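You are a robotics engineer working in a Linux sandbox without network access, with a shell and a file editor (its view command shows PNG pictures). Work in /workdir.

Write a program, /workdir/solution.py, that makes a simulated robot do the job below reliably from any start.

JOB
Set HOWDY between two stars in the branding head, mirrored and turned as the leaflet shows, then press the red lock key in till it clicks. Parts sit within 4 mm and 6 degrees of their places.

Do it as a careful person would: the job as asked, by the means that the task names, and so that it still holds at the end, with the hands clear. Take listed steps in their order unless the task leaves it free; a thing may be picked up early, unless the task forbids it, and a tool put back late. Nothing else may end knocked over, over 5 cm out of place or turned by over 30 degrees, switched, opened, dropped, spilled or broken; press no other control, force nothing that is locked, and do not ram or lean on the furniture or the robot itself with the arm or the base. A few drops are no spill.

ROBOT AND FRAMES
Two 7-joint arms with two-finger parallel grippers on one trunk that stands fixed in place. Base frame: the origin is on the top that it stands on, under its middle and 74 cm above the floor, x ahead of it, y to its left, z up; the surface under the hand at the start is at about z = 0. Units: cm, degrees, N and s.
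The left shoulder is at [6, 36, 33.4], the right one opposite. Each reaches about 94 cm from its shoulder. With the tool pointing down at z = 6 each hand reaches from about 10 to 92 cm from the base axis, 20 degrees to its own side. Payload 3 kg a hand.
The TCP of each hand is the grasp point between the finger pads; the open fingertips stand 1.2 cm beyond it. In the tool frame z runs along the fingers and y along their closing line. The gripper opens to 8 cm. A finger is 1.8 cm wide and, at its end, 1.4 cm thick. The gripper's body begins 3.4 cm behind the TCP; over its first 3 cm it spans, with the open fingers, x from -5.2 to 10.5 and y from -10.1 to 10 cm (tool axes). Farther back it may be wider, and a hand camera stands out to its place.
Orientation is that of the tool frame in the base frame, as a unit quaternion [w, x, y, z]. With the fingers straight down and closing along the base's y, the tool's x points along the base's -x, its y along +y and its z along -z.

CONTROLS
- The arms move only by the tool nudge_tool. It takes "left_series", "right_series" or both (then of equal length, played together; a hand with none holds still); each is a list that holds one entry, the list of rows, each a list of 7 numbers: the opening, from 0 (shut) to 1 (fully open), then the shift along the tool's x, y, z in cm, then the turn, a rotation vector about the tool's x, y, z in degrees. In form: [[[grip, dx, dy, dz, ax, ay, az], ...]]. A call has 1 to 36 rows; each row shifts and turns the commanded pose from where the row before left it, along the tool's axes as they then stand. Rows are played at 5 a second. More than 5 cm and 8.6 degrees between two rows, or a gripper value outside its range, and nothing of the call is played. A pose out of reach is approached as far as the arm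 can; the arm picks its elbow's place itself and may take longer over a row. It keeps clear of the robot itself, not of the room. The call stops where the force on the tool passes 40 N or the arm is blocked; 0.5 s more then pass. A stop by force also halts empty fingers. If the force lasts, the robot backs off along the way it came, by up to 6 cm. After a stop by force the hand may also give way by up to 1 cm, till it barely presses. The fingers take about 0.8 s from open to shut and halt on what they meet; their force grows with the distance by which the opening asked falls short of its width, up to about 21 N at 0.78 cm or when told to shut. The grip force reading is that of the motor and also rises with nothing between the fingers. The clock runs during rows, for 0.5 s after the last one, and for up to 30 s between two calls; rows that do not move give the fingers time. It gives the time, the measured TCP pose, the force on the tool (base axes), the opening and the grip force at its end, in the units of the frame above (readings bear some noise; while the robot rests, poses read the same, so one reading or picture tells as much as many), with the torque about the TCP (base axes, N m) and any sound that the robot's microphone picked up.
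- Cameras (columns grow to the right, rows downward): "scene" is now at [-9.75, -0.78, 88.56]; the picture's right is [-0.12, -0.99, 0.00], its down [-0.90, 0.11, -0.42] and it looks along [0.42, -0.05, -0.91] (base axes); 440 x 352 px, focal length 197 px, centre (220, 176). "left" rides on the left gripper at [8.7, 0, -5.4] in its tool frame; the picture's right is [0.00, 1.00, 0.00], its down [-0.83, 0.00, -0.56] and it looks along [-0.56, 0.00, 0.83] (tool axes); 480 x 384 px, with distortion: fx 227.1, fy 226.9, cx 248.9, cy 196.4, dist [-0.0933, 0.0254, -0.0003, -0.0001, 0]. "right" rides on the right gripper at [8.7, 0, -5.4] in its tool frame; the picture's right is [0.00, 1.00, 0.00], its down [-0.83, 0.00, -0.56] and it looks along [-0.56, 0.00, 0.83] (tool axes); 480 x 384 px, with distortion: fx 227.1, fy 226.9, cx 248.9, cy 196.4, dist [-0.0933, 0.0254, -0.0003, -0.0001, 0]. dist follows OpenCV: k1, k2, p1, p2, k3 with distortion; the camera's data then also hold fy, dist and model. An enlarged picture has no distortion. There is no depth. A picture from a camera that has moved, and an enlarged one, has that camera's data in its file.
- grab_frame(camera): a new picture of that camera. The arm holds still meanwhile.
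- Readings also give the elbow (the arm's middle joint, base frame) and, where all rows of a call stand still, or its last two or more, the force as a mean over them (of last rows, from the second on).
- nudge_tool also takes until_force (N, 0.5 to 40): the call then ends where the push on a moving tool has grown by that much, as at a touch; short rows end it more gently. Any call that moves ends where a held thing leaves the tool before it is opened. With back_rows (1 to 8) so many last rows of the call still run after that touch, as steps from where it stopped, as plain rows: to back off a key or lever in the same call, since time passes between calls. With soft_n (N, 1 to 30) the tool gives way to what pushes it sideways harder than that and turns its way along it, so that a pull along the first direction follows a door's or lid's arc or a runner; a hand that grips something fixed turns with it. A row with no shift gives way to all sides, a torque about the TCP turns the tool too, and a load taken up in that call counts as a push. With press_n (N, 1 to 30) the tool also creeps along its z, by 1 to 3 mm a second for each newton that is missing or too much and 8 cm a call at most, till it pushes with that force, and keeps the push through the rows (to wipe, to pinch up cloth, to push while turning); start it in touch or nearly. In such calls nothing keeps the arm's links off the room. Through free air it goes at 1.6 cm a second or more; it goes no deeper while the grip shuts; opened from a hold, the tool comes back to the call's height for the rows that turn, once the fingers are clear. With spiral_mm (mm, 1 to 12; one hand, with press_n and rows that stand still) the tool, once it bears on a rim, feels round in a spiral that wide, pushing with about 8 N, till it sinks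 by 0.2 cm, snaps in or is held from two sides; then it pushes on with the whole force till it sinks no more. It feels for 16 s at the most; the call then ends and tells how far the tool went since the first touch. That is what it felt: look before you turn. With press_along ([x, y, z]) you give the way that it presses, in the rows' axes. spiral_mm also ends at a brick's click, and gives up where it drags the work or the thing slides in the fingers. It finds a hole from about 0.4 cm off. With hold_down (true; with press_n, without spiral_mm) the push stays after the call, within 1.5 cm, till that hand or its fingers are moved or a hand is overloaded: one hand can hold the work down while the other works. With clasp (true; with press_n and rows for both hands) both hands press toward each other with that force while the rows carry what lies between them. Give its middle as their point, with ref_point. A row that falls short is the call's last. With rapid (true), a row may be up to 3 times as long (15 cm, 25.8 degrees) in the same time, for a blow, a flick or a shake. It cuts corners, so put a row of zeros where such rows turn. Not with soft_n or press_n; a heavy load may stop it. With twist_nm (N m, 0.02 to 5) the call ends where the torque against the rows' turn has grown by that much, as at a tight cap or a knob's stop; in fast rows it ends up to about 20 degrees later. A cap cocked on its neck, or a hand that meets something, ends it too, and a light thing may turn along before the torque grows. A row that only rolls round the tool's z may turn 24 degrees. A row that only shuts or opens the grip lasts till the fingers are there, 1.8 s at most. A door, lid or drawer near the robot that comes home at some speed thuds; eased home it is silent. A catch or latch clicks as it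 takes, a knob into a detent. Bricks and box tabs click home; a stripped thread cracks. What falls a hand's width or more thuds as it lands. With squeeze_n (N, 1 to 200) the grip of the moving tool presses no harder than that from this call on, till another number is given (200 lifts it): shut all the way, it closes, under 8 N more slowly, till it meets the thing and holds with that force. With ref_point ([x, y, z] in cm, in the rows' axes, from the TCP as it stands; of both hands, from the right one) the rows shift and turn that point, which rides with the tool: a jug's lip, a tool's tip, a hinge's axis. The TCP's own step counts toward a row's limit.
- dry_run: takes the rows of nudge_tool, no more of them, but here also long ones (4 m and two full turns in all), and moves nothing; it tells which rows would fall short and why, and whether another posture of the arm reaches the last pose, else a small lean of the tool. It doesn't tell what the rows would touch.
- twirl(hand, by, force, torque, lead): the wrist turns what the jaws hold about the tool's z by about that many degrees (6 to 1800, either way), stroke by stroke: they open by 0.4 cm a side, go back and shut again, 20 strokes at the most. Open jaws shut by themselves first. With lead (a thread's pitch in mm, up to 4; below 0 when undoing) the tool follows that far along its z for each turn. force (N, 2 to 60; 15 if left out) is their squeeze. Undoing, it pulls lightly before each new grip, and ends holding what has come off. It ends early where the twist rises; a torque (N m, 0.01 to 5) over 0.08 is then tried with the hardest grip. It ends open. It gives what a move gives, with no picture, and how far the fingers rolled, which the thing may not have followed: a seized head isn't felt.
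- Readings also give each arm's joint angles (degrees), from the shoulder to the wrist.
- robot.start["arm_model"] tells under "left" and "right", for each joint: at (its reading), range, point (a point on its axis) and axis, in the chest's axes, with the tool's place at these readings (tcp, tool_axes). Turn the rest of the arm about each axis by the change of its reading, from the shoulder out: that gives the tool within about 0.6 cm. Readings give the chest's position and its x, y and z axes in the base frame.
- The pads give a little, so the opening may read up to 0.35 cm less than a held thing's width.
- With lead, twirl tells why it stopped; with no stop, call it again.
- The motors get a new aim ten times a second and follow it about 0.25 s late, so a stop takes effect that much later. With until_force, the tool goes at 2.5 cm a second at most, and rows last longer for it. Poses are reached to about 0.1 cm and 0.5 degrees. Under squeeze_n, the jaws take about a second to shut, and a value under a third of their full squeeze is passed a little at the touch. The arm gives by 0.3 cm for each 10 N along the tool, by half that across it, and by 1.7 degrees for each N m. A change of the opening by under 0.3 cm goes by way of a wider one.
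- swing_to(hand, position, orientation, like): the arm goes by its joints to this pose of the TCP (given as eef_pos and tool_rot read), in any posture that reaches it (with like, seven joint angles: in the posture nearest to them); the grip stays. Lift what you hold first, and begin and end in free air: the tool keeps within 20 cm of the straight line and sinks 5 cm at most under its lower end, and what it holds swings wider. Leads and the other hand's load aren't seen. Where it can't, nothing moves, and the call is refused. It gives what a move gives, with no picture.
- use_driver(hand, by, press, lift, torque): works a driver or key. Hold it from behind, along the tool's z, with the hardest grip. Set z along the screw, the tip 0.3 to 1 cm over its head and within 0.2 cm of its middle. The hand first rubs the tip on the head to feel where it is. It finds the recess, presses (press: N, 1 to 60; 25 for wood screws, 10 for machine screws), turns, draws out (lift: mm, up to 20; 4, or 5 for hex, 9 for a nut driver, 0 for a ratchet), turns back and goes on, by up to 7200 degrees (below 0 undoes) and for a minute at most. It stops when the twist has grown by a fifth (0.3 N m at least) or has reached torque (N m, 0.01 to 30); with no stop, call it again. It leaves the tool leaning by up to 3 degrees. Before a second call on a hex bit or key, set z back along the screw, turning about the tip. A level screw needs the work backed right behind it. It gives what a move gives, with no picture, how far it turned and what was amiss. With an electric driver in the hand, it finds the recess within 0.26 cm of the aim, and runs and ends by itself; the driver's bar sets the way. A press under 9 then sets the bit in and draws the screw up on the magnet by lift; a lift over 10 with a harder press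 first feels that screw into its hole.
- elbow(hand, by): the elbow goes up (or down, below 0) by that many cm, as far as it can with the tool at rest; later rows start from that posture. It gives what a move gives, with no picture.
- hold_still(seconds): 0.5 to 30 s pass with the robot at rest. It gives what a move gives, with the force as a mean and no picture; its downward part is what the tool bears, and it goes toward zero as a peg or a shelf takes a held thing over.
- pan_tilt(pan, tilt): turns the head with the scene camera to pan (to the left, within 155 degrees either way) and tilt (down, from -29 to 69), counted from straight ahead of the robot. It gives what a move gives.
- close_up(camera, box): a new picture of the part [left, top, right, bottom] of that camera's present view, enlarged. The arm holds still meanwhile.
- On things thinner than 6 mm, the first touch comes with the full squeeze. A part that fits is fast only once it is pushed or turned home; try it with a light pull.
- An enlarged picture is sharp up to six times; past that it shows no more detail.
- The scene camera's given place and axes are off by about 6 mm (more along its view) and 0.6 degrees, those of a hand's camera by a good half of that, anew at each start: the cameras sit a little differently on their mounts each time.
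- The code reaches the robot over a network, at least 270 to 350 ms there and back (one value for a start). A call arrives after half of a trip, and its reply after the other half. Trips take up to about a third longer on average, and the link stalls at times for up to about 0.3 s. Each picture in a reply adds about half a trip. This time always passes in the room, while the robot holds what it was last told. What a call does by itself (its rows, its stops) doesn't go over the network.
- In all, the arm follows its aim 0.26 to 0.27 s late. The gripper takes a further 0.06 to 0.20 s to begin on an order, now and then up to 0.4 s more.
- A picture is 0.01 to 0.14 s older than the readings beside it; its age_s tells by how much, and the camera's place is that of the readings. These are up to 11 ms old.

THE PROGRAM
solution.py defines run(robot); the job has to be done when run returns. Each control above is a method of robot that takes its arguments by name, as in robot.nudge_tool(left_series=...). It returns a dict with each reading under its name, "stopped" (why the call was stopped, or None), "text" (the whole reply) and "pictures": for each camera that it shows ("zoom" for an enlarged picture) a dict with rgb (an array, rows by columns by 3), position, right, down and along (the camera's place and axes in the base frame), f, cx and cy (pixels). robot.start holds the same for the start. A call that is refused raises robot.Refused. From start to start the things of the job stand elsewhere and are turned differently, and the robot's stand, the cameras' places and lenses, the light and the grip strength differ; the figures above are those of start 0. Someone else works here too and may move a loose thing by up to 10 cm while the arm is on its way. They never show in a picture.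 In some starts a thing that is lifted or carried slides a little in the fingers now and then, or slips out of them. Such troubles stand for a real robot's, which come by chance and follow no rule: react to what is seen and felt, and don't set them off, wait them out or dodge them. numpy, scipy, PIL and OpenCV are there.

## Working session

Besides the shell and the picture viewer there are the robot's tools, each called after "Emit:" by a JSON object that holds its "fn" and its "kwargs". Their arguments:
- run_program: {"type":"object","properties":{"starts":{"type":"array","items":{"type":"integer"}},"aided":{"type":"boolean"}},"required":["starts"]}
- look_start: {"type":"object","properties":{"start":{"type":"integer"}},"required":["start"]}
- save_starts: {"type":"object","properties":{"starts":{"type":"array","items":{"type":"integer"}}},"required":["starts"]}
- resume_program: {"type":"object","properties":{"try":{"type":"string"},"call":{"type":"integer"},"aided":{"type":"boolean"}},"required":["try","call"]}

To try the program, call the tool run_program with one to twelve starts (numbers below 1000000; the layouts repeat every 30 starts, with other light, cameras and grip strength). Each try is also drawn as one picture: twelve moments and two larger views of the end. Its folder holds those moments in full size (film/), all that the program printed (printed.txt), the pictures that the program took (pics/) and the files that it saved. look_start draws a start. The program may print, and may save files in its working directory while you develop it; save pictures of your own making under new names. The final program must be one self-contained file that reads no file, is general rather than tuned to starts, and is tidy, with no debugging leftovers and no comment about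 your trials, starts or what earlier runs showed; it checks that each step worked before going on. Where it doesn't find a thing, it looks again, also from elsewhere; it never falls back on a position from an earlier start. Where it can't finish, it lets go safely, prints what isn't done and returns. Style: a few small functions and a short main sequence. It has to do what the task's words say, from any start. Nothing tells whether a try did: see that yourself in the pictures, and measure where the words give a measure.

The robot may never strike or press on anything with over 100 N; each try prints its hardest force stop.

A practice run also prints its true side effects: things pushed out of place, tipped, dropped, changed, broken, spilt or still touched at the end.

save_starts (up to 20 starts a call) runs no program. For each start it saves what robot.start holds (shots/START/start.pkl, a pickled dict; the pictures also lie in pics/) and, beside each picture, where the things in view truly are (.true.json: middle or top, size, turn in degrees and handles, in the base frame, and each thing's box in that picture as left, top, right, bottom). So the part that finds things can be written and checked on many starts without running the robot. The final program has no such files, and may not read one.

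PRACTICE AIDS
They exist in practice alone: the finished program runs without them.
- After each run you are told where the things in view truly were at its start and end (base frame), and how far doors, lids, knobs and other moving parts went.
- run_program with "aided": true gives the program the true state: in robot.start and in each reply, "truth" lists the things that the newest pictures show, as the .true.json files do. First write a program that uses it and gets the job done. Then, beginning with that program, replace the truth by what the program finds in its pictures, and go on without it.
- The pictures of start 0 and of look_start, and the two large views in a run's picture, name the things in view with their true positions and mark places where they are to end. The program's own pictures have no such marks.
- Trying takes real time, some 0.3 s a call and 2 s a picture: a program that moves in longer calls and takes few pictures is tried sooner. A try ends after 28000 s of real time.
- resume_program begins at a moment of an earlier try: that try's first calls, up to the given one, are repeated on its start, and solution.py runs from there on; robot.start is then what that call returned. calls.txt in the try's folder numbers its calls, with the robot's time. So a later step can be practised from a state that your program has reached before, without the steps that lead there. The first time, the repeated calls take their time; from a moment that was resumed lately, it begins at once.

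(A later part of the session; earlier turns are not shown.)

View /workdir/pics/a.png

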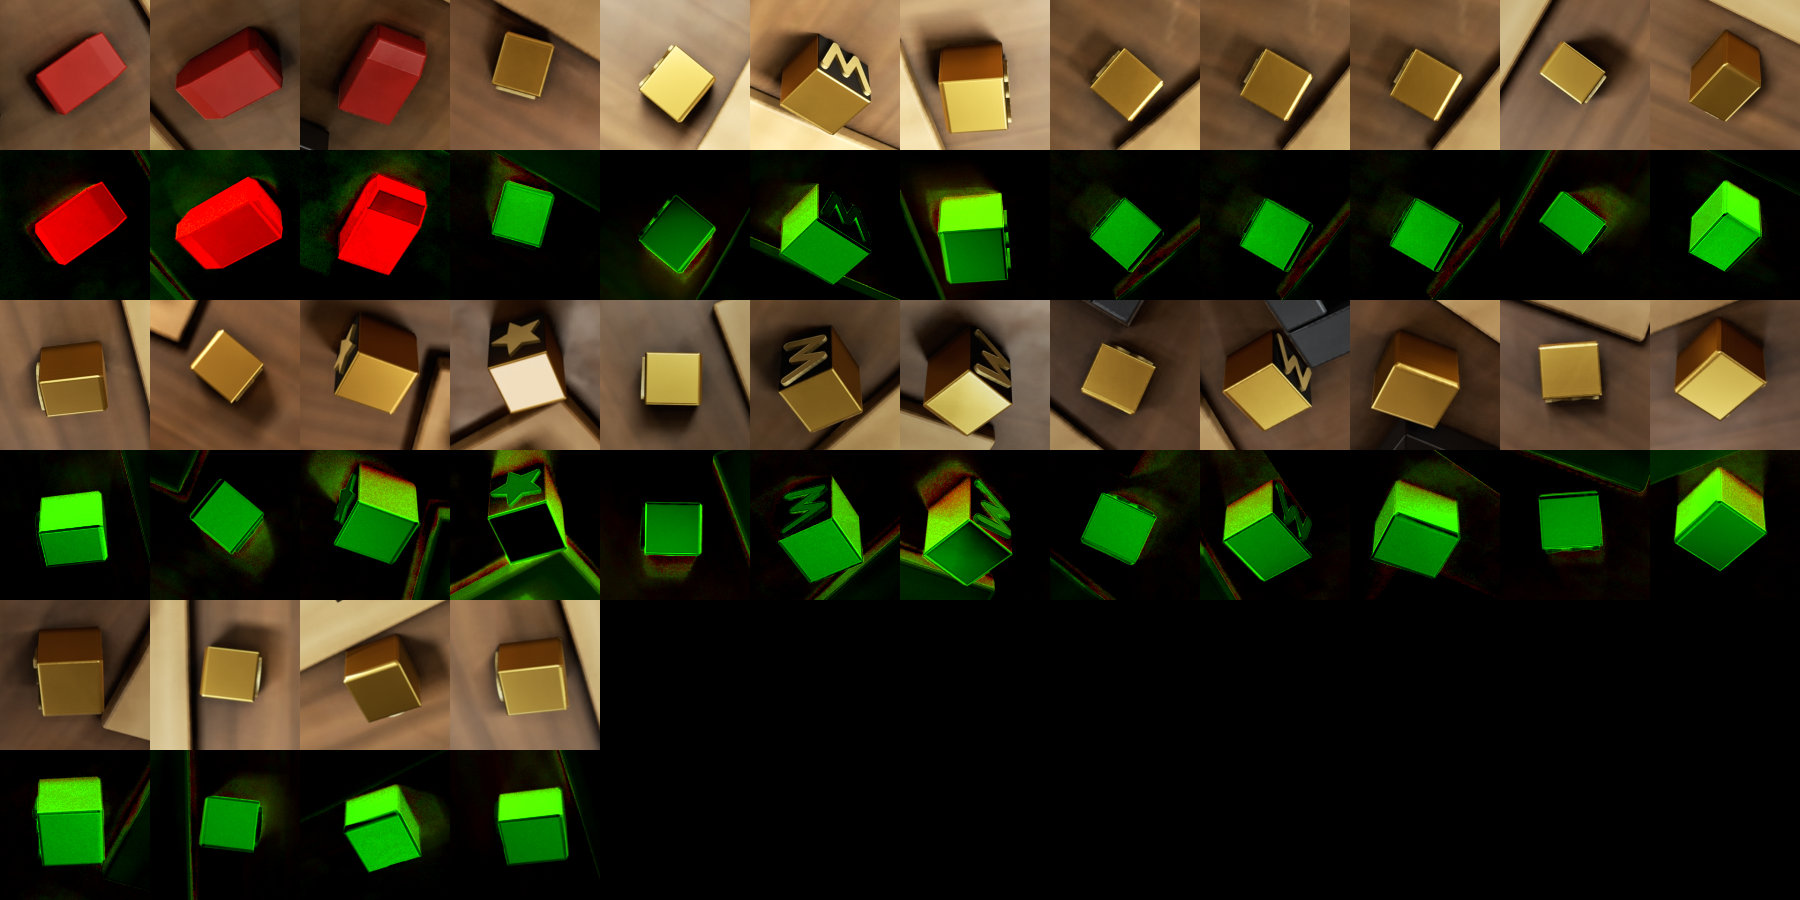

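```bash
cd /workdir && ls -la && cat lib1.py
```

```text
total 15396
drwxr-xr-x  6 agent agent     4096 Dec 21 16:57 .
drwxr-xr-x 22 root  root      4096 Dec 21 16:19 ..
-rw-r--r--  1 agent agent     4071 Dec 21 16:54 cal0.pkl
-rw-r--r--  1 agent agent     2498 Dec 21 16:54 cal0.py
-rw-r--r--  1 agent agent     9792 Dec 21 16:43 collect.py
-rw-r--r--  1 agent agent     1433 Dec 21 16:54 gl0.py
-rw-r--r--  1 agent agent     2849 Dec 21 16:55 gl1.py
-rw-r--r--  1 agent agent 15552753 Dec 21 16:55 glyph_avg.pkl
-rw-r--r--  1 agent agent      934 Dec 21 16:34 kin.py
-rw-r--r--  1 agent agent    95963 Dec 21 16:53 layouts.pkl
-rw-r--r--  1 agent agent      838 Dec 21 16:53 layouts.py
-rw-r--r--  1 agent agent     2332 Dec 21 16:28 lib0.py
-rw-r--r--  1 agent agent     7170 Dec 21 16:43 lib1.py
-rw-r--r--  1 agent agent      668 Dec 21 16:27 mont.py
drwxr-xr-x  2 agent agent     4096 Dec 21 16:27 pics
drwxr-xr-x 38 agent agent     4096 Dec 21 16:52 runs
drwxr-xr-x 32 agent agent     4096 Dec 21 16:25 shots
-rw-r--r--  1 agent agent     8420 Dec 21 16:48 solution.py
drwxr-xr-x  3 agent agent     4096 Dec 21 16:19 start0
-rw-r--r--  1 agent agent      622 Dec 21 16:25 tools_list.py
-rw-r--r--  1 agent agent      754 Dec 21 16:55 tri.py
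-rw-r--r--  1 agent agent      822 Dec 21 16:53 vis0.py
-rw-r--r--  1 agent agent      838 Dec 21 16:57 vis1.py
import cv2
import numpy as np
from scipy.spatial.transform import Rotation

UP = np.array([0.0, 0.0, 1.0])

def turn(axis, degrees):
    return Rotation.from_euler(axis, degrees, degrees=True).as_matrix()

def pose(place=(0, 0, 0), axes=np.eye(3)):
    frame = np.eye(4)
    frame[:3, :3], frame[:3, 3] = axes, place
    return frame

def apply(frame, points):
    return np.asarray(points, float) @ frame[:3, :3].T + frame[:3, 3]

def tool_axes(yaw, lean=0):
    return turn('z', yaw) @ turn('y', lean + 180)

def gap(a, b):
    step = np.linalg.inv(a) @ b
    return step[:3, 3], Rotation.from_matrix(step[:3, :3]).as_rotvec(degrees=True)

class View:
    def __init__(self, picture, mount=np.eye(4)):
        self.rgb = picture['rgb']
        axes = np.column_stack([picture[k] for k in ('right', 'down', 'along')])
        self.given = pose(picture['position'], Rotation.from_matrix(axes).as_matrix())
        self.frame = self.given @ mount
        self.focal = np.array([picture['f'], picture.get('fy', picture['f'])])
        self.centre = np.array([picture['cx'], picture['cy']])
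        self.dist = picture.get('dist', np.zeros(5))

    def project(self, points):
        local = (np.asarray(points, float) - self.frame[:3, 3]) @ self.frame[:3, :3]
        flat = local[..., :2] / np.maximum(local[..., 2:], 0.1)
        r2 = (flat ** 2).sum(-1, keepdims=True)
        return self.centre + self.focal * flat * (1 + self.dist[0] * r2 + self.dist[1] * r2 ** 2)

class Arm:
    def __init__(self, robot, name):
        self.robot, self.name, self.state = robot, name, robot.start
        self.side = 1 if name == 'left' else -1
        model = robot.start['arm_model'][name]
        chest = pose(robot.start['chest position'], np.transpose(robot.start['chest axes']))
        self.at, self.limits = np.array(model['at']), np.array(model['range'])
        self.points = apply(chest, model['point'])
        self.axes = np.array(model['axis']) @ chest[:3, :3].T
        self.axes /= np.linalg.norm(self.axes, axis=1, keepdims=True)
        self.tip = chest @ pose(model['tcp'], Rotation.from_matrix(np.transpose(model['tool_axes'])).as_matrix())
        self.lens = View(robot.start['pictures'][name])
        self.camera = np.linalg.inv(self.tcp) @ self.lens.given
        self.mount = np.eye(4)
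        self.opening = 8.0

    def read(self, what):
        return self.state[f'{self.name}_{what}']

    @property
    def tcp(self):
        return pose(self.read('eef_pos'), Rotation.from_quat(np.roll(self.read('tool_rot'), -1)).as_matrix())

    def forward(self, joints):
        frame, screws = np.tile(np.eye(4), (len(joints), 1, 1)), []
        for point, axis, angle in zip(self.points, self.axes, (joints - self.at).T):
            screws.append((frame[:, :3, :3] @ point + frame[:, :3, 3], frame[:, :3, :3] @ axis))
            step = np.tile(np.eye(4), (len(joints), 1, 1))
            step[:, :3, :3] = Rotation.from_rotvec(np.outer(angle, axis), degrees=True).as_matrix()
            step[:, :3, 3] = point - step[:, :3, :3] @ point
            frame = frame @ step
        return frame @ self.tip, screws

    def postures(self, goals):
        goals = np.reshape(goals, (-1, 4, 4))
        out = goals[:, :2, 3] - 15 * goals[:, :2, 2] - self.points[0, :2]
        bearing = np.degrees(np.arctan2(out[:, 1], out[:, 0]))
        yaw = np.degrees(np.arctan2(-goals[:, 0, 1], goals[:, 1, 1]))
        joints = np.tile([0.0, 20, 0, 115, 0, 50, 0], (len(goals), 1))
        joints[:, 0], joints[:, 6] = -self.side * bearing, self.side * (yaw - bearing)
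        for _ in range(30):
            frames, screws = self.forward(joints)
            twist = Rotation.from_matrix(goals[:, :3, :3] @ frames[:, :3, :3].transpose(0, 2, 1)).as_rotvec()
            error = np.hstack([goals[:, :3, 3] - frames[:, :3, 3], 30 * twist])
            jacobian = np.stack([np.hstack([np.cross(a, frames[:, :3, 3] - p), 30 * a]) for p, a in screws], 2)
            jacobian[:, :, 2] = 0
            normal = jacobian.transpose(0, 2, 1)
            step = np.degrees(np.linalg.solve(normal @ jacobian + 2 * np.eye(7), normal @ error[..., None])[..., 0])
            joints += step / np.maximum(1, np.abs(step).max(1, keepdims=True) / 20)
            if np.abs(step).max() < 0.02:
                break
        middle = self.limits[6].mean()
        joints[:, 6] = (joints[:, 6] - middle + 180) % 360 + middle - 180
        room = np.minimum(joints - self.limits[:, 0], self.limits[:, 1] - joints).min(1)
        room = np.minimum(room, 110 - np.abs(joints[:, 4]))
        return joints, np.where(np.linalg.norm(error, axis=1) < 0.3, room, -99)

    def route(self, start, goal):
        ends, _ = self.postures([start, goal])
        ends[0, 6] += 360 * np.round((self.read('joint angles')[6] - ends[0, 6]) / 360)
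        count = max(np.abs(ends[1] - ends[0]).max() / 7, np.linalg.norm(goal[:3, 3] - start[:3, 3]) / 3.8, np.linalg.norm(gap(start, goal)[1]) / 7)
        share = np.linspace(0, 1, int(count) + 2)
        path, _ = self.forward(ends[0] + np.outer(share, ends[1] - ends[0]))
        path[:, 2, 3] = start[2, 3] + share * (goal[2, 3] - start[2, 3])
        return [*path[1:-1], goal]

    def rows(self, start, path, cm=4.5, degrees=8.0):
        rows = []
        for goal in path:
            shift, twist = gap(start, goal)
            count = int(max(1, np.ceil(np.linalg.norm(shift) / cm), np.ceil(np.linalg.norm(twist) / degrees)))
            back = Rotation.from_rotvec(-twist / count, degrees=True).as_matrix()
            for _ in range(count):
                rows.append([self.opening / 8, *(shift / count).tolist(), *(twist / count).tolist()])
                shift = back @ shift
            start = goal
        return rows

    def play(self, rows, **options):
        for first in range(0, len(rows), 36):
            self.state = self.robot.nudge_tool(**{f'{self.name}_series': [rows[first:first + 36]]}, **options)
            if self.state['stopped']:
                return False
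        return True

    def move(self, *path, cm=4.5, **options):
        return self.play(self.rows(self.tcp, [*path, path[-1]], cm), **options)

    def travel(self, goal):
        self.move(*self.route(self.tcp, goal))
        print(self.name, np.round(goal[:3, 3], 1), self.read('eef_pos'), self.read('joint angles'), np.round(self.postures(goal)[0][0]), self.state['time'], self.state['stopped'])

    def viewpoint(self, target, yaw, lean, distance):
        axes = tool_axes(yaw, lean)
        return pose(target - axes @ apply(self.camera, [0, 0, distance]), axes)

    def look(self, target, size):
        self.lens.frame = self.tcp @ self.camera @ self.mount
        depth = (target - self.lens.frame[:3, 3]) @ self.lens.frame[:3, 2]
        half = max(size / 2 * self.lens.focal[0] / depth, 40) * np.array([1, 0.8])
        half = np.minimum(half, [240, 192])
        middle = np.clip(self.lens.project(target), half, [480, 384] - half)
        box = np.round([*(middle - half), *(middle + half)]).astype(int).tolist()
        self.reply = self.robot.close_up(camera=self.name, box=box)
        return View(self.reply['pictures']['zoom'], self.mount)
```

```bash
cd /workdir && cat collect.py && cat cal0.py && ls runs
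```

```text
import cv2
import numpy as np
from scipy.spatial.transform import Rotation

UP = np.array([0.0, 0.0, 1.0])

def turn(axis, degrees):
    return Rotation.from_euler(axis, degrees, degrees=True).as_matrix()

def pose(place=(0, 0, 0), axes=np.eye(3)):
    frame = np.eye(4)
    frame[:3, :3], frame[:3, 3] = axes, place
    return frame

def apply(frame, points):
    return np.asarray(points, float) @ frame[:3, :3].T + frame[:3, 3]

def tool_axes(yaw, lean=0):
    return turn('z', yaw) @ turn('y', lean + 180)

def gap(a, b):
    step = np.linalg.inv(a) @ b
    return step[:3, 3], Rotation.from_matrix(step[:3, :3]).as_rotvec(degrees=True)

class View:
    def __init__(self, picture, mount=np.eye(4)):
        self.rgb = picture['rgb']
        axes = np.column_stack([picture[k] for k in ('right', 'down', 'along')])
        self.given = pose(picture['position'], Rotation.from_matrix(axes).as_matrix())
        self.frame = self.given @ mount
        self.focal = np.array([picture['f'], picture.get('fy', picture['f'])])
        self.centre = np.array([picture['cx'], picture['cy']])
        self.dist = picture.get('dist', np.zeros(5))

    def project(self, points):
        local = (np.asarray(points, float) - self.frame[:3, 3]) @ self.frame[:3, :3]
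        flat = local[..., :2] / np.maximum(local[..., 2:], 0.1)
        r2 = (flat ** 2).sum(-1, keepdims=True)
        return self.centre + self.focal * flat * (1 + self.dist[0] * r2 + self.dist[1] * r2 ** 2)

class Arm:
    def __init__(self, robot, name):
        self.robot, self.name, self.state = robot, name, robot.start
        self.side = 1 if name == 'left' else -1
        model = robot.start['arm_model'][name]
        chest = pose(robot.start['chest position'], np.transpose(robot.start['chest axes']))
        self.at, self.limits = np.array(model['at']), np.array(model['range'])
        self.points = apply(chest, model['point'])
        self.axes = np.array(model['axis']) @ chest[:3, :3].T
        self.axes /= np.linalg.norm(self.axes, axis=1, keepdims=True)
        self.tip = chest @ pose(model['tcp'], Rotation.from_matrix(np.transpose(model['tool_axes'])).as_matrix())
        self.lens = View(robot.start['pictures'][name])
        self.camera = np.linalg.inv(self.tcp) @ self.lens.given
        self.mount = np.eye(4)
        self.opening = 8.0

    def read(self, what):
        return self.state[f'{self.name}_{what}']

    @property
    def tcp(self):
        return pose(self.read('eef_pos'), Rotation.from_quat(np.roll(self.read('tool_rot'), -1)).as_matrix())

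    def forward(self, joints):
        frame, screws = np.tile(np.eye(4), (len(joints), 1, 1)), []
        for point, axis, angle in zip(self.points, self.axes, (joints - self.at).T):
            screws.append((frame[:, :3, :3] @ point + frame[:, :3, 3], frame[:, :3, :3] @ axis))
            step = np.tile(np.eye(4), (len(joints), 1, 1))
            step[:, :3, :3] = Rotation.from_rotvec(np.outer(angle, axis), degrees=True).as_matrix()
            step[:, :3, 3] = point - step[:, :3, :3] @ point
            frame = frame @ step
        return frame @ self.tip, screws

    def postures(self, goals):
        goals = np.reshape(goals, (-1, 4, 4))
        out = goals[:, :2, 3] - 15 * goals[:, :2, 2] - self.points[0, :2]
        bearing = np.degrees(np.arctan2(out[:, 1], out[:, 0]))
        yaw = np.degrees(np.arctan2(-goals[:, 0, 1], goals[:, 1, 1]))
        joints = np.tile([0.0, 20, 0, 115, 0, 50, 0], (len(goals), 1))
        joints[:, 0], joints[:, 6] = -self.side * bearing, self.side * (yaw - bearing)
        for _ in range(30):
            frames, screws = self.forward(joints)
            twist = Rotation.from_matrix(goals[:, :3, :3] @ frames[:, :3, :3].transpose(0, 2, 1)).as_rotvec()
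            error = np.hstack([goals[:, :3, 3] - frames[:, :3, 3], 30 * twist])
            jacobian = np.stack([np.hstack([np.cross(a, frames[:, :3, 3] - p), 30 * a]) for p, a in screws], 2)
            jacobian[:, :, 2] = 0
            normal = jacobian.transpose(0, 2, 1)
            step = np.degrees(np.linalg.solve(normal @ jacobian + 2 * np.eye(7), normal @ error[..., None])[..., 0])
            joints += step / np.maximum(1, np.abs(step).max(1, keepdims=True) / 20)
            if np.abs(step).max() < 0.02:
                break
        middle = self.limits[6].mean()
        joints[:, 6] = (joints[:, 6] - middle + 180) % 360 + middle - 180
        room = np.minimum(joints - self.limits[:, 0], self.limits[:, 1] - joints).min(1)
        room = np.minimum(room, 110 - np.abs(joints[:, 4]))
        return joints, np.where(np.linalg.norm(error, axis=1) < 0.3, room, -99)

    def route(self, start, goal):
        ends, _ = self.postures([start, goal])
        ends[0, 6] += 360 * np.round((self.read('joint angles')[6] - ends[0, 6]) / 360)
        count = max(np.abs(ends[1] - ends[0]).max() / 7, np.linalg.norm(goal[:3, 3] - start[:3, 3]) / 3.8, np.linalg.norm(gap(start, goal)[1]) / 7)
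        share = np.linspace(0, 1, int(count) + 2)
        path, _ = self.forward(ends[0] + np.outer(share, ends[1] - ends[0]))
        path[:, 2, 3] = start[2, 3] + share * (goal[2, 3] - start[2, 3])
        return [*path[1:-1], goal]

    def rows(self, start, path, cm=4.5, degrees=8.0):
        rows = []
        for goal in path:
            shift, twist = gap(start, goal)
            count = int(max(1, np.ceil(np.linalg.norm(shift) / cm), np.ceil(np.linalg.norm(twist) / degrees)))
            back = Rotation.from_rotvec(-twist / count, degrees=True).as_matrix()
            for _ in range(count):
                rows.append([self.opening / 8, *(shift / count).tolist(), *(twist / count).tolist()])
                shift = back @ shift
            start = goal
        return rows

    def play(self, rows, **options):
        for first in range(0, len(rows), 36):
            self.state = self.robot.nudge_tool(**{f'{self.name}_series': [rows[first:first + 36]]}, **options)
            if self.state['stopped']:
                return False
        return True

    def move(self, *path, cm=4.5, **options):
        return self.play(self.rows(self.tcp, [*path, path[-1]], cm), **options)

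    def travel(self, goal):
        self.move(*self.route(self.tcp, goal))
        if np.linalg.norm(gap(self.tcp,goal)[0])>0.6: print(self.name, np.round(goal[:3, 3], 1), self.read('eef_pos'), self.read('joint angles'), np.round(self.postures(goal)[0][0]), self.state['time'], self.state['stopped'])

    def viewpoint(self, target, yaw, lean, distance):
        axes = tool_axes(yaw, lean)
        return pose(target - axes @ apply(self.camera, [0, 0, distance]), axes)

    def look(self, target, size):
        self.lens.frame = self.tcp @ self.camera @ self.mount
        depth = (target - self.lens.frame[:3, 3]) @ self.lens.frame[:3, 2]
        half = max(size / 2 * self.lens.focal[0] / depth, 40) * np.array([1, 0.8])
        half = np.minimum(half, [240, 192])
        middle = np.clip(self.lens.project(target), half, [480, 384] - half)
        box = np.round([*(middle - half), *(middle + half)]).astype(int).tolist()
        self.reply = self.robot.close_up(camera=self.name, box=box)
        return View(self.reply['pictures']['zoom'], self.mount)
import pickle
LOG=[];TR={}
def keep(a,tag):
    r=a.reply
    LOG.append(dict(tag=tag,hand=a.name,pic=r['pictures']['zoom'],tcp=a.tcp))
    for t in (r['truth']['things'] if isinstance(r['truth'],dict) else r['truth']):
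        TR[(t['name'],tuple(np.round(np.array(t['centre'][:2])/1.5)))]=t
def park(a): a.travel(pose([33,63*a.side,38],tool_axes(20*a.side,10)))
def best(a,P,yaws,lean,d):
    G=[a.viewpoint(P,y,lean,d) for y in yaws]; q,room=a.postures(G)
    sc=np.minimum(room,25)-0.02*np.abs(q[:,6]-a.read('joint angles')[6])-np.array([100*(g[0,3]+max(0,-15*g[0,2])>52) for g in G])
    i=np.argmax(sc); return G[i],sc[i]
def run(robot):
    arms=[Arm(robot,h) for h in('left','right')]
    for a in sorted(arms,key=lambda a:a.side*a.tcp[1,3],reverse=True):
        t=a.tcp; t[2,3]=max(t[2,3],34); a.move(t); park(a)
    for a in arms:
        for y in (48,24,0):
            a.travel(pose([38,y*a.side,40],tool_axes(0,28))@pose(-a.camera[:3,3]))
            for x in (23,45): a.look(np.array([x,y*a.side,1]),33); keep(a,'tile')
        park(a)
    things=list(TR.values())
    head=[t for t in things if t['name']=='branding head'][0]
    an=head['yaw']; c=np.array(head['centre'])+turn('z',an)@[0,-7.6,0]; c[2]=2.4; lock=c+turn('z',an)@[6.8,-1.9,0]
    todo=[t for t in things if t['name'].endswith('type') or t['name']=='lock key']
    for a,o in (arms,arms[::-1]):
        s=a.side
        for yaw,tilt,off in [(0,34,(0,0)),(0,0,(0,0)),(-90,34,(0,0)),(-90,0,(0,0)),(-160,20,(0,0)),(-45,20,(-7,0)),(-45,20,(0,9*s))]:
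            a.travel(a.viewpoint(lock+np.r_[off,0],yaw*s,tilt,24))
            a.look(lock,6); keep(a,('lock',head))
            if tilt==34: a.look(c,22); keep(a,('head',head))
        for t in list(todo):
            P=np.array(t['centre']); r=[np.hypot(*(P-b.points[0])[:2]) for b in (a,o)]
            if abs(r[0]-50)>abs(r[1]-50): continue
            todo.remove(t)
            if t['name'][7:9] in('a ','e ','l ') and np.random.rand()<.6:continue
            g,sc=best(a,P,np.arange(0,360,30),34,26)
            if sc<3: print('NO top',t); continue
            a.travel(g); a.look(P,7); keep(a,('top',t))
            for k in range(4 if t['tilt'] else 1):
                g,sc=best(a,P,np.arange(-30,31,15)+90*k if t['tilt'] else np.arange(0,360,30),-5,22)
                if sc<3 or (min(r[1],r[0])<20): print('NO obl',t['centre']); continue
                a.travel(g); a.look(P,6); keep(a,('obl',t))
        park(a)
    pickle.dump(dict(log=LOG,things=things,start={k:v for k,v in robot.start.items() if k!='truth'}),open('data.pkl','wb'))
import pickle,glob,numpy as np,cv2
from lib1 import *
from scipy.optimize import least_squares
np.set_printoptions(precision=3,suppress=True,linewidth=150)
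def flat(v,F,w,h,res):
    X,Y=np.meshgrid((np.arange(int(w*res))+.5)/res-w/2,h/2-(np.arange(int(h*res))+.5)/res)
    u=(v.project(apply(F,np.dstack([X,Y,X*0])))).astype('f4')-OFF
    return cv2.remap(v.rgb,u[...,0],u[...,1],cv2.INTER_LINEAR)
OFF=np.float32(0.5)
def M6(p): return pose(p[:3],Rotation.from_rotvec(p[3:6],degrees=True).as_matrix())
def calib(d,h,verbose=True):
    E=[e for e in d['log'] if e['hand']==h and e['tag'][0]=='lock']
    head=E[0]['tag'][1]; R=turn('z',head['yaw']); c=np.array(head['centre'])+R@[6.6,-9.5,0]; c[2]=2.2
    p=np.r_[np.zeros(6),c]
    for it in range(3):
        F=pose(p[6:9],R); V=[View(e['pic'],M6(p)) for e in E]
        I=[cv2.cvtColor(flat(v,F,5,3,50),cv2.COLOR_RGB2GRAY).astype('f4') for v in V]
        if it==0:
            y,x=np.nonzero(I[0][20:-20,20:-20]>0.8*np.percentile(I[0],99.5)); 
            r=cv2.GaussianBlur(np.abs(cv2.Laplacian(cv2.GaussianBlur(I[0],(0,0),2),cv2.CV_32F)),(0,0),sigmaX=35,sigmaY=10); y,x=np.unravel_index(r.argmax(),r.shape)
            p[6:9]=apply(F,[x/50-2.5,1.5-y/50,0]); continue
        T=I[0][75-20:75+20,125-60:125+60]; obs=[];use=[]
        for k,(v,im) in enumerate(zip(V,I)):
            m=cv2.matchTemplate(im,T,cv2.TM_CCOEFF_NORMED); y,x=np.unravel_index(m.argmax(),m.shape)
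            if m.max()<0.7: continue
            W=np.array([[1,0,x],[0,1,y]],'f4'); _,W=cv2.findTransformECC(T,im,W,cv2.MOTION_TRANSLATION,(3,50,1e-5),None,3)
            obs.append(v.project(apply(F,[(W[0,2]-65)/50,-(W[1,2]-55)/50,0]))); use.append(E[k])
        def res(p):
            o=[]
            for e,u in zip(use,obs):
                v=View(e['pic'],M6(p)); o.append((v.project(p[6:9])-u)*np.linalg.norm(v.frame[:3,3]-p[6:9])/v.focal[0])
            return np.r_[np.ravel(o),p[:3]*0.01/0.3,p[3:6]*0.01/0.35]
        s=least_squares(res,p); p=s.x
    if verbose: print(h,len(use),'mount',p[:6],'pt',R.T@(p[6:9]-np.r_[head['centre'][:2],0]),'rms %.4f'%np.sqrt((s.fun[:-6]**2).mean()),'sd',0.01*np.sqrt(np.diag(np.linalg.inv(s.jac.T@s.jac)))[:6])
    return p
if __name__=='__main__':
    C={}
    for f in sorted(glob.glob('runs/00[89]*/data.pkl')):
        d=pickle.load(open(f,'rb')); print(f)
        for h in('left','right'):
            try: C[f,h]=M6(calib(d,h))
            except Exception as e: print('fail',e)
    pickle.dump(C,open('cal0.pkl','wb'))
002_start1
004_start0
005_start0
006_start1
006_start8
007_start0
008_start14
009_start32
009_start33
009_start34
009_start35
009_start37
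009_start45
009_start47
009_start52
009_start54
009_start56
010_start60
010_start61
010_start66
010_start68
010_start69
010_start70
010_start71
010_start72
010_start73
010_start76
011_start78
011_start79
011_start80
011_start81
011_start83
011_start85
011_start87
011_start88
011_start89
```

View /workdir/start0/pics/000_scene.png

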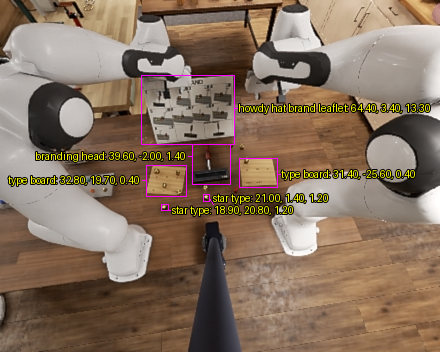

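```bash
cd /workdir && ls pics | head -50; ls runs/004_start0 runs/005_start0 runs/007_start0 runs/002_start1 | head -60; cat vis0.py vis1.py mont.py; python3 -c "
import pickle,numpy as np
L=pickle.load(open('layouts.pkl','rb'))
for t in L[0]: print(t)
"
```

```text
a.png
b.png
scenes0.png
scenes1.png
scenes2.png
runs/002_start1:
pics

runs/004_start0:
calls.txt
film
film.png
pics
printed.txt
solution.py

runs/005_start0:
calls.txt
film
film.png
pics
printed.txt
solution.py

runs/007_start0:
calls.txt
film
film.png
pics
printed.txt
solution.py
import pickle,sys,numpy as np,cv2
from lib1 import *
def ortho(v,z,x0,x1,y0,y1,res):
    xs=np.arange(x1,x0,-1/res); ys=np.arange(y1,y0,-1/res)
    X,Y=np.meshgrid(xs,ys,indexing='ij'); u=v.project(np.dstack([X,Y,X*0+z])).astype('f4')
    return cv2.remap(v.rgb,u[...,0],u[...,1],cv2.INTER_LINEAR)
def mosaic(d,res=7):
    m=None
    for e in d['log']:
        if e['tag']=='tile':
            v=View(e['pic']);o=ortho(v,1,4,60,-62,62,res)
            w=cv2.distanceTransform((o.sum(2)>0).astype('u1'),cv2.DIST_L2,3)
            if m is None:m,W=o,w
            else:m=np.where((w>W)[...,None],o,m);W=np.maximum(w,W)
    return m
if __name__=='__main__':
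    ms=[mosaic(pickle.load(open(f,'rb'))) for f in sys.argv[1:]]
    cv2.imwrite('pics/a.png',np.vstack([np.hstack(ms[i:i+2]) for i in range(0,len(ms),2)])[...,::-1])
from cal0 import *
import sys
out=[]
for f in sorted(glob.glob('runs/00[89]*/data.pkl')):
    d=pickle.load(open(f,'rb')); seen={}
    for e in d['log']:
        if e['tag'][0] in('top','obl') and e['tag'][1]['tilt']:
            k=(tuple(e['tag'][1]['centre']),e['tag'][0]); seen[k]=seen.get(k,0)+1
            if seen[k]>1+(k[1]=='obl'): continue
            a=cv2.resize(e['pic']['rgb'][32:-32,80:-80],(150,150),interpolation=cv2.INTER_AREA); l=np.log(a.astype('f4')+8)
            y=l[...,1]-l[...,2]; r=l[...,0]-l[...,1]
            m=np.dstack([np.clip((r-np.median(r))*255,0,255),np.clip((y-np.median(y))*255,0,255),y*0]).astype('u1')
            out.append(np.vstack([a,m]))
out=out[:36]
while len(out)%12: out.append(out[0]*0)
cv2.imwrite('pics/a.png',np.vstack([np.hstack(out[i:i+12]) for i in range(0,len(out),12)])[...,::-1])
import sys,cv2,numpy as np
# mont.py out cols scale rot files...
out,cols,sc,rot=sys.argv[1],int(sys.argv[2]),float(sys.argv[3]),int(sys.argv[4])
ims=[]
for f in sys.argv[5:]:
    a=cv2.imread(f)
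    if rot:a=a[::-1,::-1]
    a=cv2.resize(a,None,fx=sc,fy=sc,interpolation=cv2.INTER_CUBIC if sc>=1 else cv2.INTER_AREA)
    cv2.putText(a,f.split('/')[-1][:-4],(3,12),0,0.45,(0,255,255),1)
    ims.append(a)
H=max(a.shape[0] for a in ims);W=max(a.shape[1] for a in ims)
ims=[cv2.copyMakeBorder(a,0,H-a.shape[0],0,W-a.shape[1],0) for a in ims]
while len(ims)%cols:ims.append(ims[0]*0)
cv2.imwrite(out,np.vstack([np.hstack(ims[i:i+cols]) for i in range(0,len(ims),cols)]))
{'name': 'branding head', 'centre': [39.6, -2.0, 1.4], 'size': [18.0, 20.8, 2.7], 'yaw': -90.0, 'tilt': 0, 'foot_top_z': [0.0, 2.7]}
{'name': 'letter y type', 'centre': [48.1, -14.7, 1.2], 'size': [1.4, 2.0, 2.3], 'yaw': 34.0, 'tilt': 0, 'foot_top_z': [0.0, 2.3]}
{'name': 'letter w type', 'centre': [37.5, -20.9, 2.0], 'size': [2.4, 2.0, 2.3], 'yaw': -34.0, 'tilt': 0, 'foot_top_z': [0.8, 3.1]}
{'name': 'letter o type', 'centre': [46.4, -20.3, 1.2], 'size': [1.9, 2.0, 2.3], 'yaw': 174.0, 'tilt': 0, 'foot_top_z': [0.0, 2.3]}
{'name': 'gold wheel bead', 'centre': [31.0, 48.5, 1.5], 'size': [1.8, 1.8, 1.0], 'yaw': -90.0, 'tilt': 0, 'foot_top_z': [1.0, 2.0]}
{'name': 'orange barrel bead', 'centre': [31.0, 54.0, 2.0], 'size': [1.7, 1.7, 2.0], 'yaw': -90.0, 'tilt': 0, 'foot_top_z': [1.0, 3.0]}
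{'name': 'bead board', 'centre': [34.0, 54.0, 0.8], 'size': [17.0, 12.0, 1.6], 'yaw': -90.0, 'tilt': 0, 'foot_top_z': [0.0, 1.6]}
{'name': 'sample hat pin', 'centre': [51.5, 65.5, 11.5], 'size': [11.0, 6.0, 23.0], 'yaw': -90.0, 'tilt': 0, 'foot_top_z': [0.0, 23.0]}
{'name': 'pink cube bead', 'centre': [31.0, 59.5, 1.8], 'size': [1.6, 1.6, 1.6], 'yaw': -90.0, 'tilt': 0, 'foot_top_z': [1.0, 2.6]}
{'name': 'type board', 'centre': [32.8, 19.7, 0.4], 'size': [17.0, 15.0, 0.8], 'yaw': -102.0, 'tilt': 0, 'foot_top_z': [0.0, 0.8]}
{'name': 'red round bead', 'centre': [37.0, 51.2, 1.9], 'size': [2.0, 2.0, 1.8], 'yaw': -90.0, 'tilt': 0, 'foot_top_z': [1.0, 2.8]}
{'name': 'teal barrel bead', 'centre': [37.0, 56.8, 2.0], 'size': [1.7, 1.7, 2.0], 'yaw': -90.0, 'tilt': 0, 'foot_top_z': [1.0, 3.0]}
{'name': 'letter h type', 'centre': [24.9, 13.8, 2.0], 'size': [1.8, 2.0, 2.3], 'yaw': -158.0, 'tilt': 0, 'foot_top_z': [0.8, 3.1]}
{'name': 'star type', 'centre': [18.9, 20.8, 1.2], 'size': [2.2, 2.0, 2.3], 'yaw': -105.0, 'tilt': 0, 'foot_top_z': [0.0, 2.3]}
{'name': 'letter e type', 'centre': [35.3, 13.9, 2.0], 'size': [1.3, 2.0, 2.3], 'yaw': -102.0, 'tilt': 0, 'foot_top_z': [0.8, 3.1]}
{'name': 'letter l type', 'centre': [29.3, 20.4, 2.0], 'size': [1.2, 2.0, 2.3], 'yaw': -102.0, 'tilt': 0, 'foot_top_z': [0.8, 3.1]}
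{'name': 'howdy hat brand leaflet', 'centre': [64.4, 3.4, 13.3], 'size': [42.0, 19.3, 26.5], 'yaw': -90.0, 'tilt': 0, 'foot_top_z': [0.0, 26.5]}
{'name': 'letter a type', 'centre': [37.4, 24.0, 2.0], 'size': [2.0, 2.0, 2.3], 'yaw': -102.0, 'tilt': 0, 'foot_top_z': [0.8, 3.1]}
{'name': 'star type', 'centre': [21.0, 1.4, 1.2], 'size': [2.2, 2.0, 2.3], 'yaw': -24.0, 'tilt': 0, 'foot_top_z': [0.0, 2.3]}
{'name': 'letter d type', 'centre': [25.8, 1.2, 1.2], 'size': [1.6, 2.0, 2.3], 'yaw': -135.0, 'tilt': 0, 'foot_top_z': [0.0, 2.3]}
{'name': 'lock key', 'centre': [22.5, -13.1, 1.7], 'size': [1.4, 2.0, 3.4], 'yaw': 66.0, 'tilt': 0, 'foot_top_z': [0.0, 3.4]}
{'name': 'type board', 'centre': [31.4, -25.6, 0.4], 'size': [17.0, 15.0, 0.8], 'yaw': -95.0, 'tilt': 0, 'foot_top_z': [0.0, 0.8]}
```

```bash
cd /workdir && ls runs/004_start0/pics runs/005_start0/pics runs/007_start0/pics runs/002_start1/pics | head -90; python3 vis0.py runs/010_start60/data.pkl runs/010_start61/data.pkl runs/011_start88/data.pkl runs/011_start83/data.pkl
```

```text
runs/002_start1/pics:
000_left.json
000_left.png
000_right.json
000_right.png
000_scene.json
000_scene.png

runs/004_start0/pics:
000_left.json
000_left.png
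000_right.json
000_right.png
000_scene.json
000_scene.png
003_left.json
003_left.png
006_left.json
006_left.png
007_zoom.json
007_zoom.png
008_zoom.json
008_zoom.png
009_zoom.json
009_zoom.png
010_zoom.json
010_zoom.png
012_left.json
012_left.png
014_zoom.json
014_zoom.png

runs/005_start0/pics:
000_left.json
000_left.png
000_right.json
000_right.png
000_scene.json
000_scene.png
005_zoom.json
005_zoom.png
006_zoom.json
006_zoom.png
007_zoom.json
007_zoom.png
009_zoom.json
009_zoom.png
010_zoom.json
010_zoom.png
013_zoom.json
013_zoom.png
017_zoom.json
017_zoom.png
019_zoom.json
019_zoom.png
021_zoom.json
021_zoom.png
023_zoom.json
023_zoom.png
028_left.json
028_left.png
029_zoom.json
029_zoom.png
030_zoom.json
030_zoom.png

runs/007_start0/pics:
000_left.json
000_left.png
000_right.json
000_right.png
000_scene.json
000_scene.png
```

View /workdir/pics/a.png

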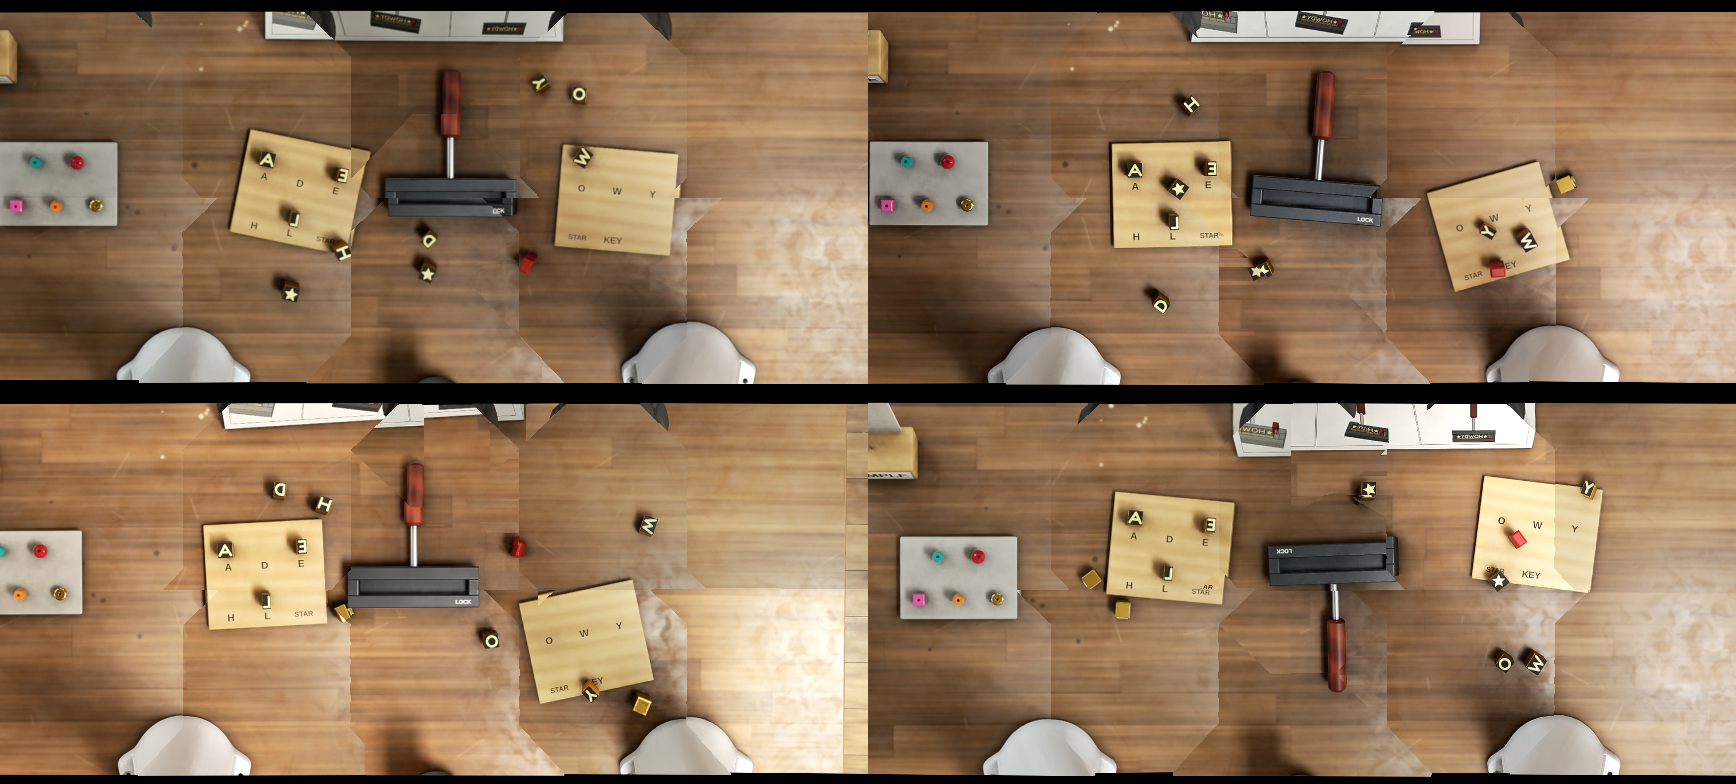

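```bash
cd /workdir && python3 mont.py pics/a.png 3 1.1 1 runs/004_start0/pics/007_zoom.png runs/004_start0/pics/008_zoom.png runs/004_start0/pics/009_zoom.png runs/004_start0/pics/010_zoom.png runs/004_start0/pics/014_zoom.png runs/005_start0/pics/005_zoom.png
```

```text
(no output)
```

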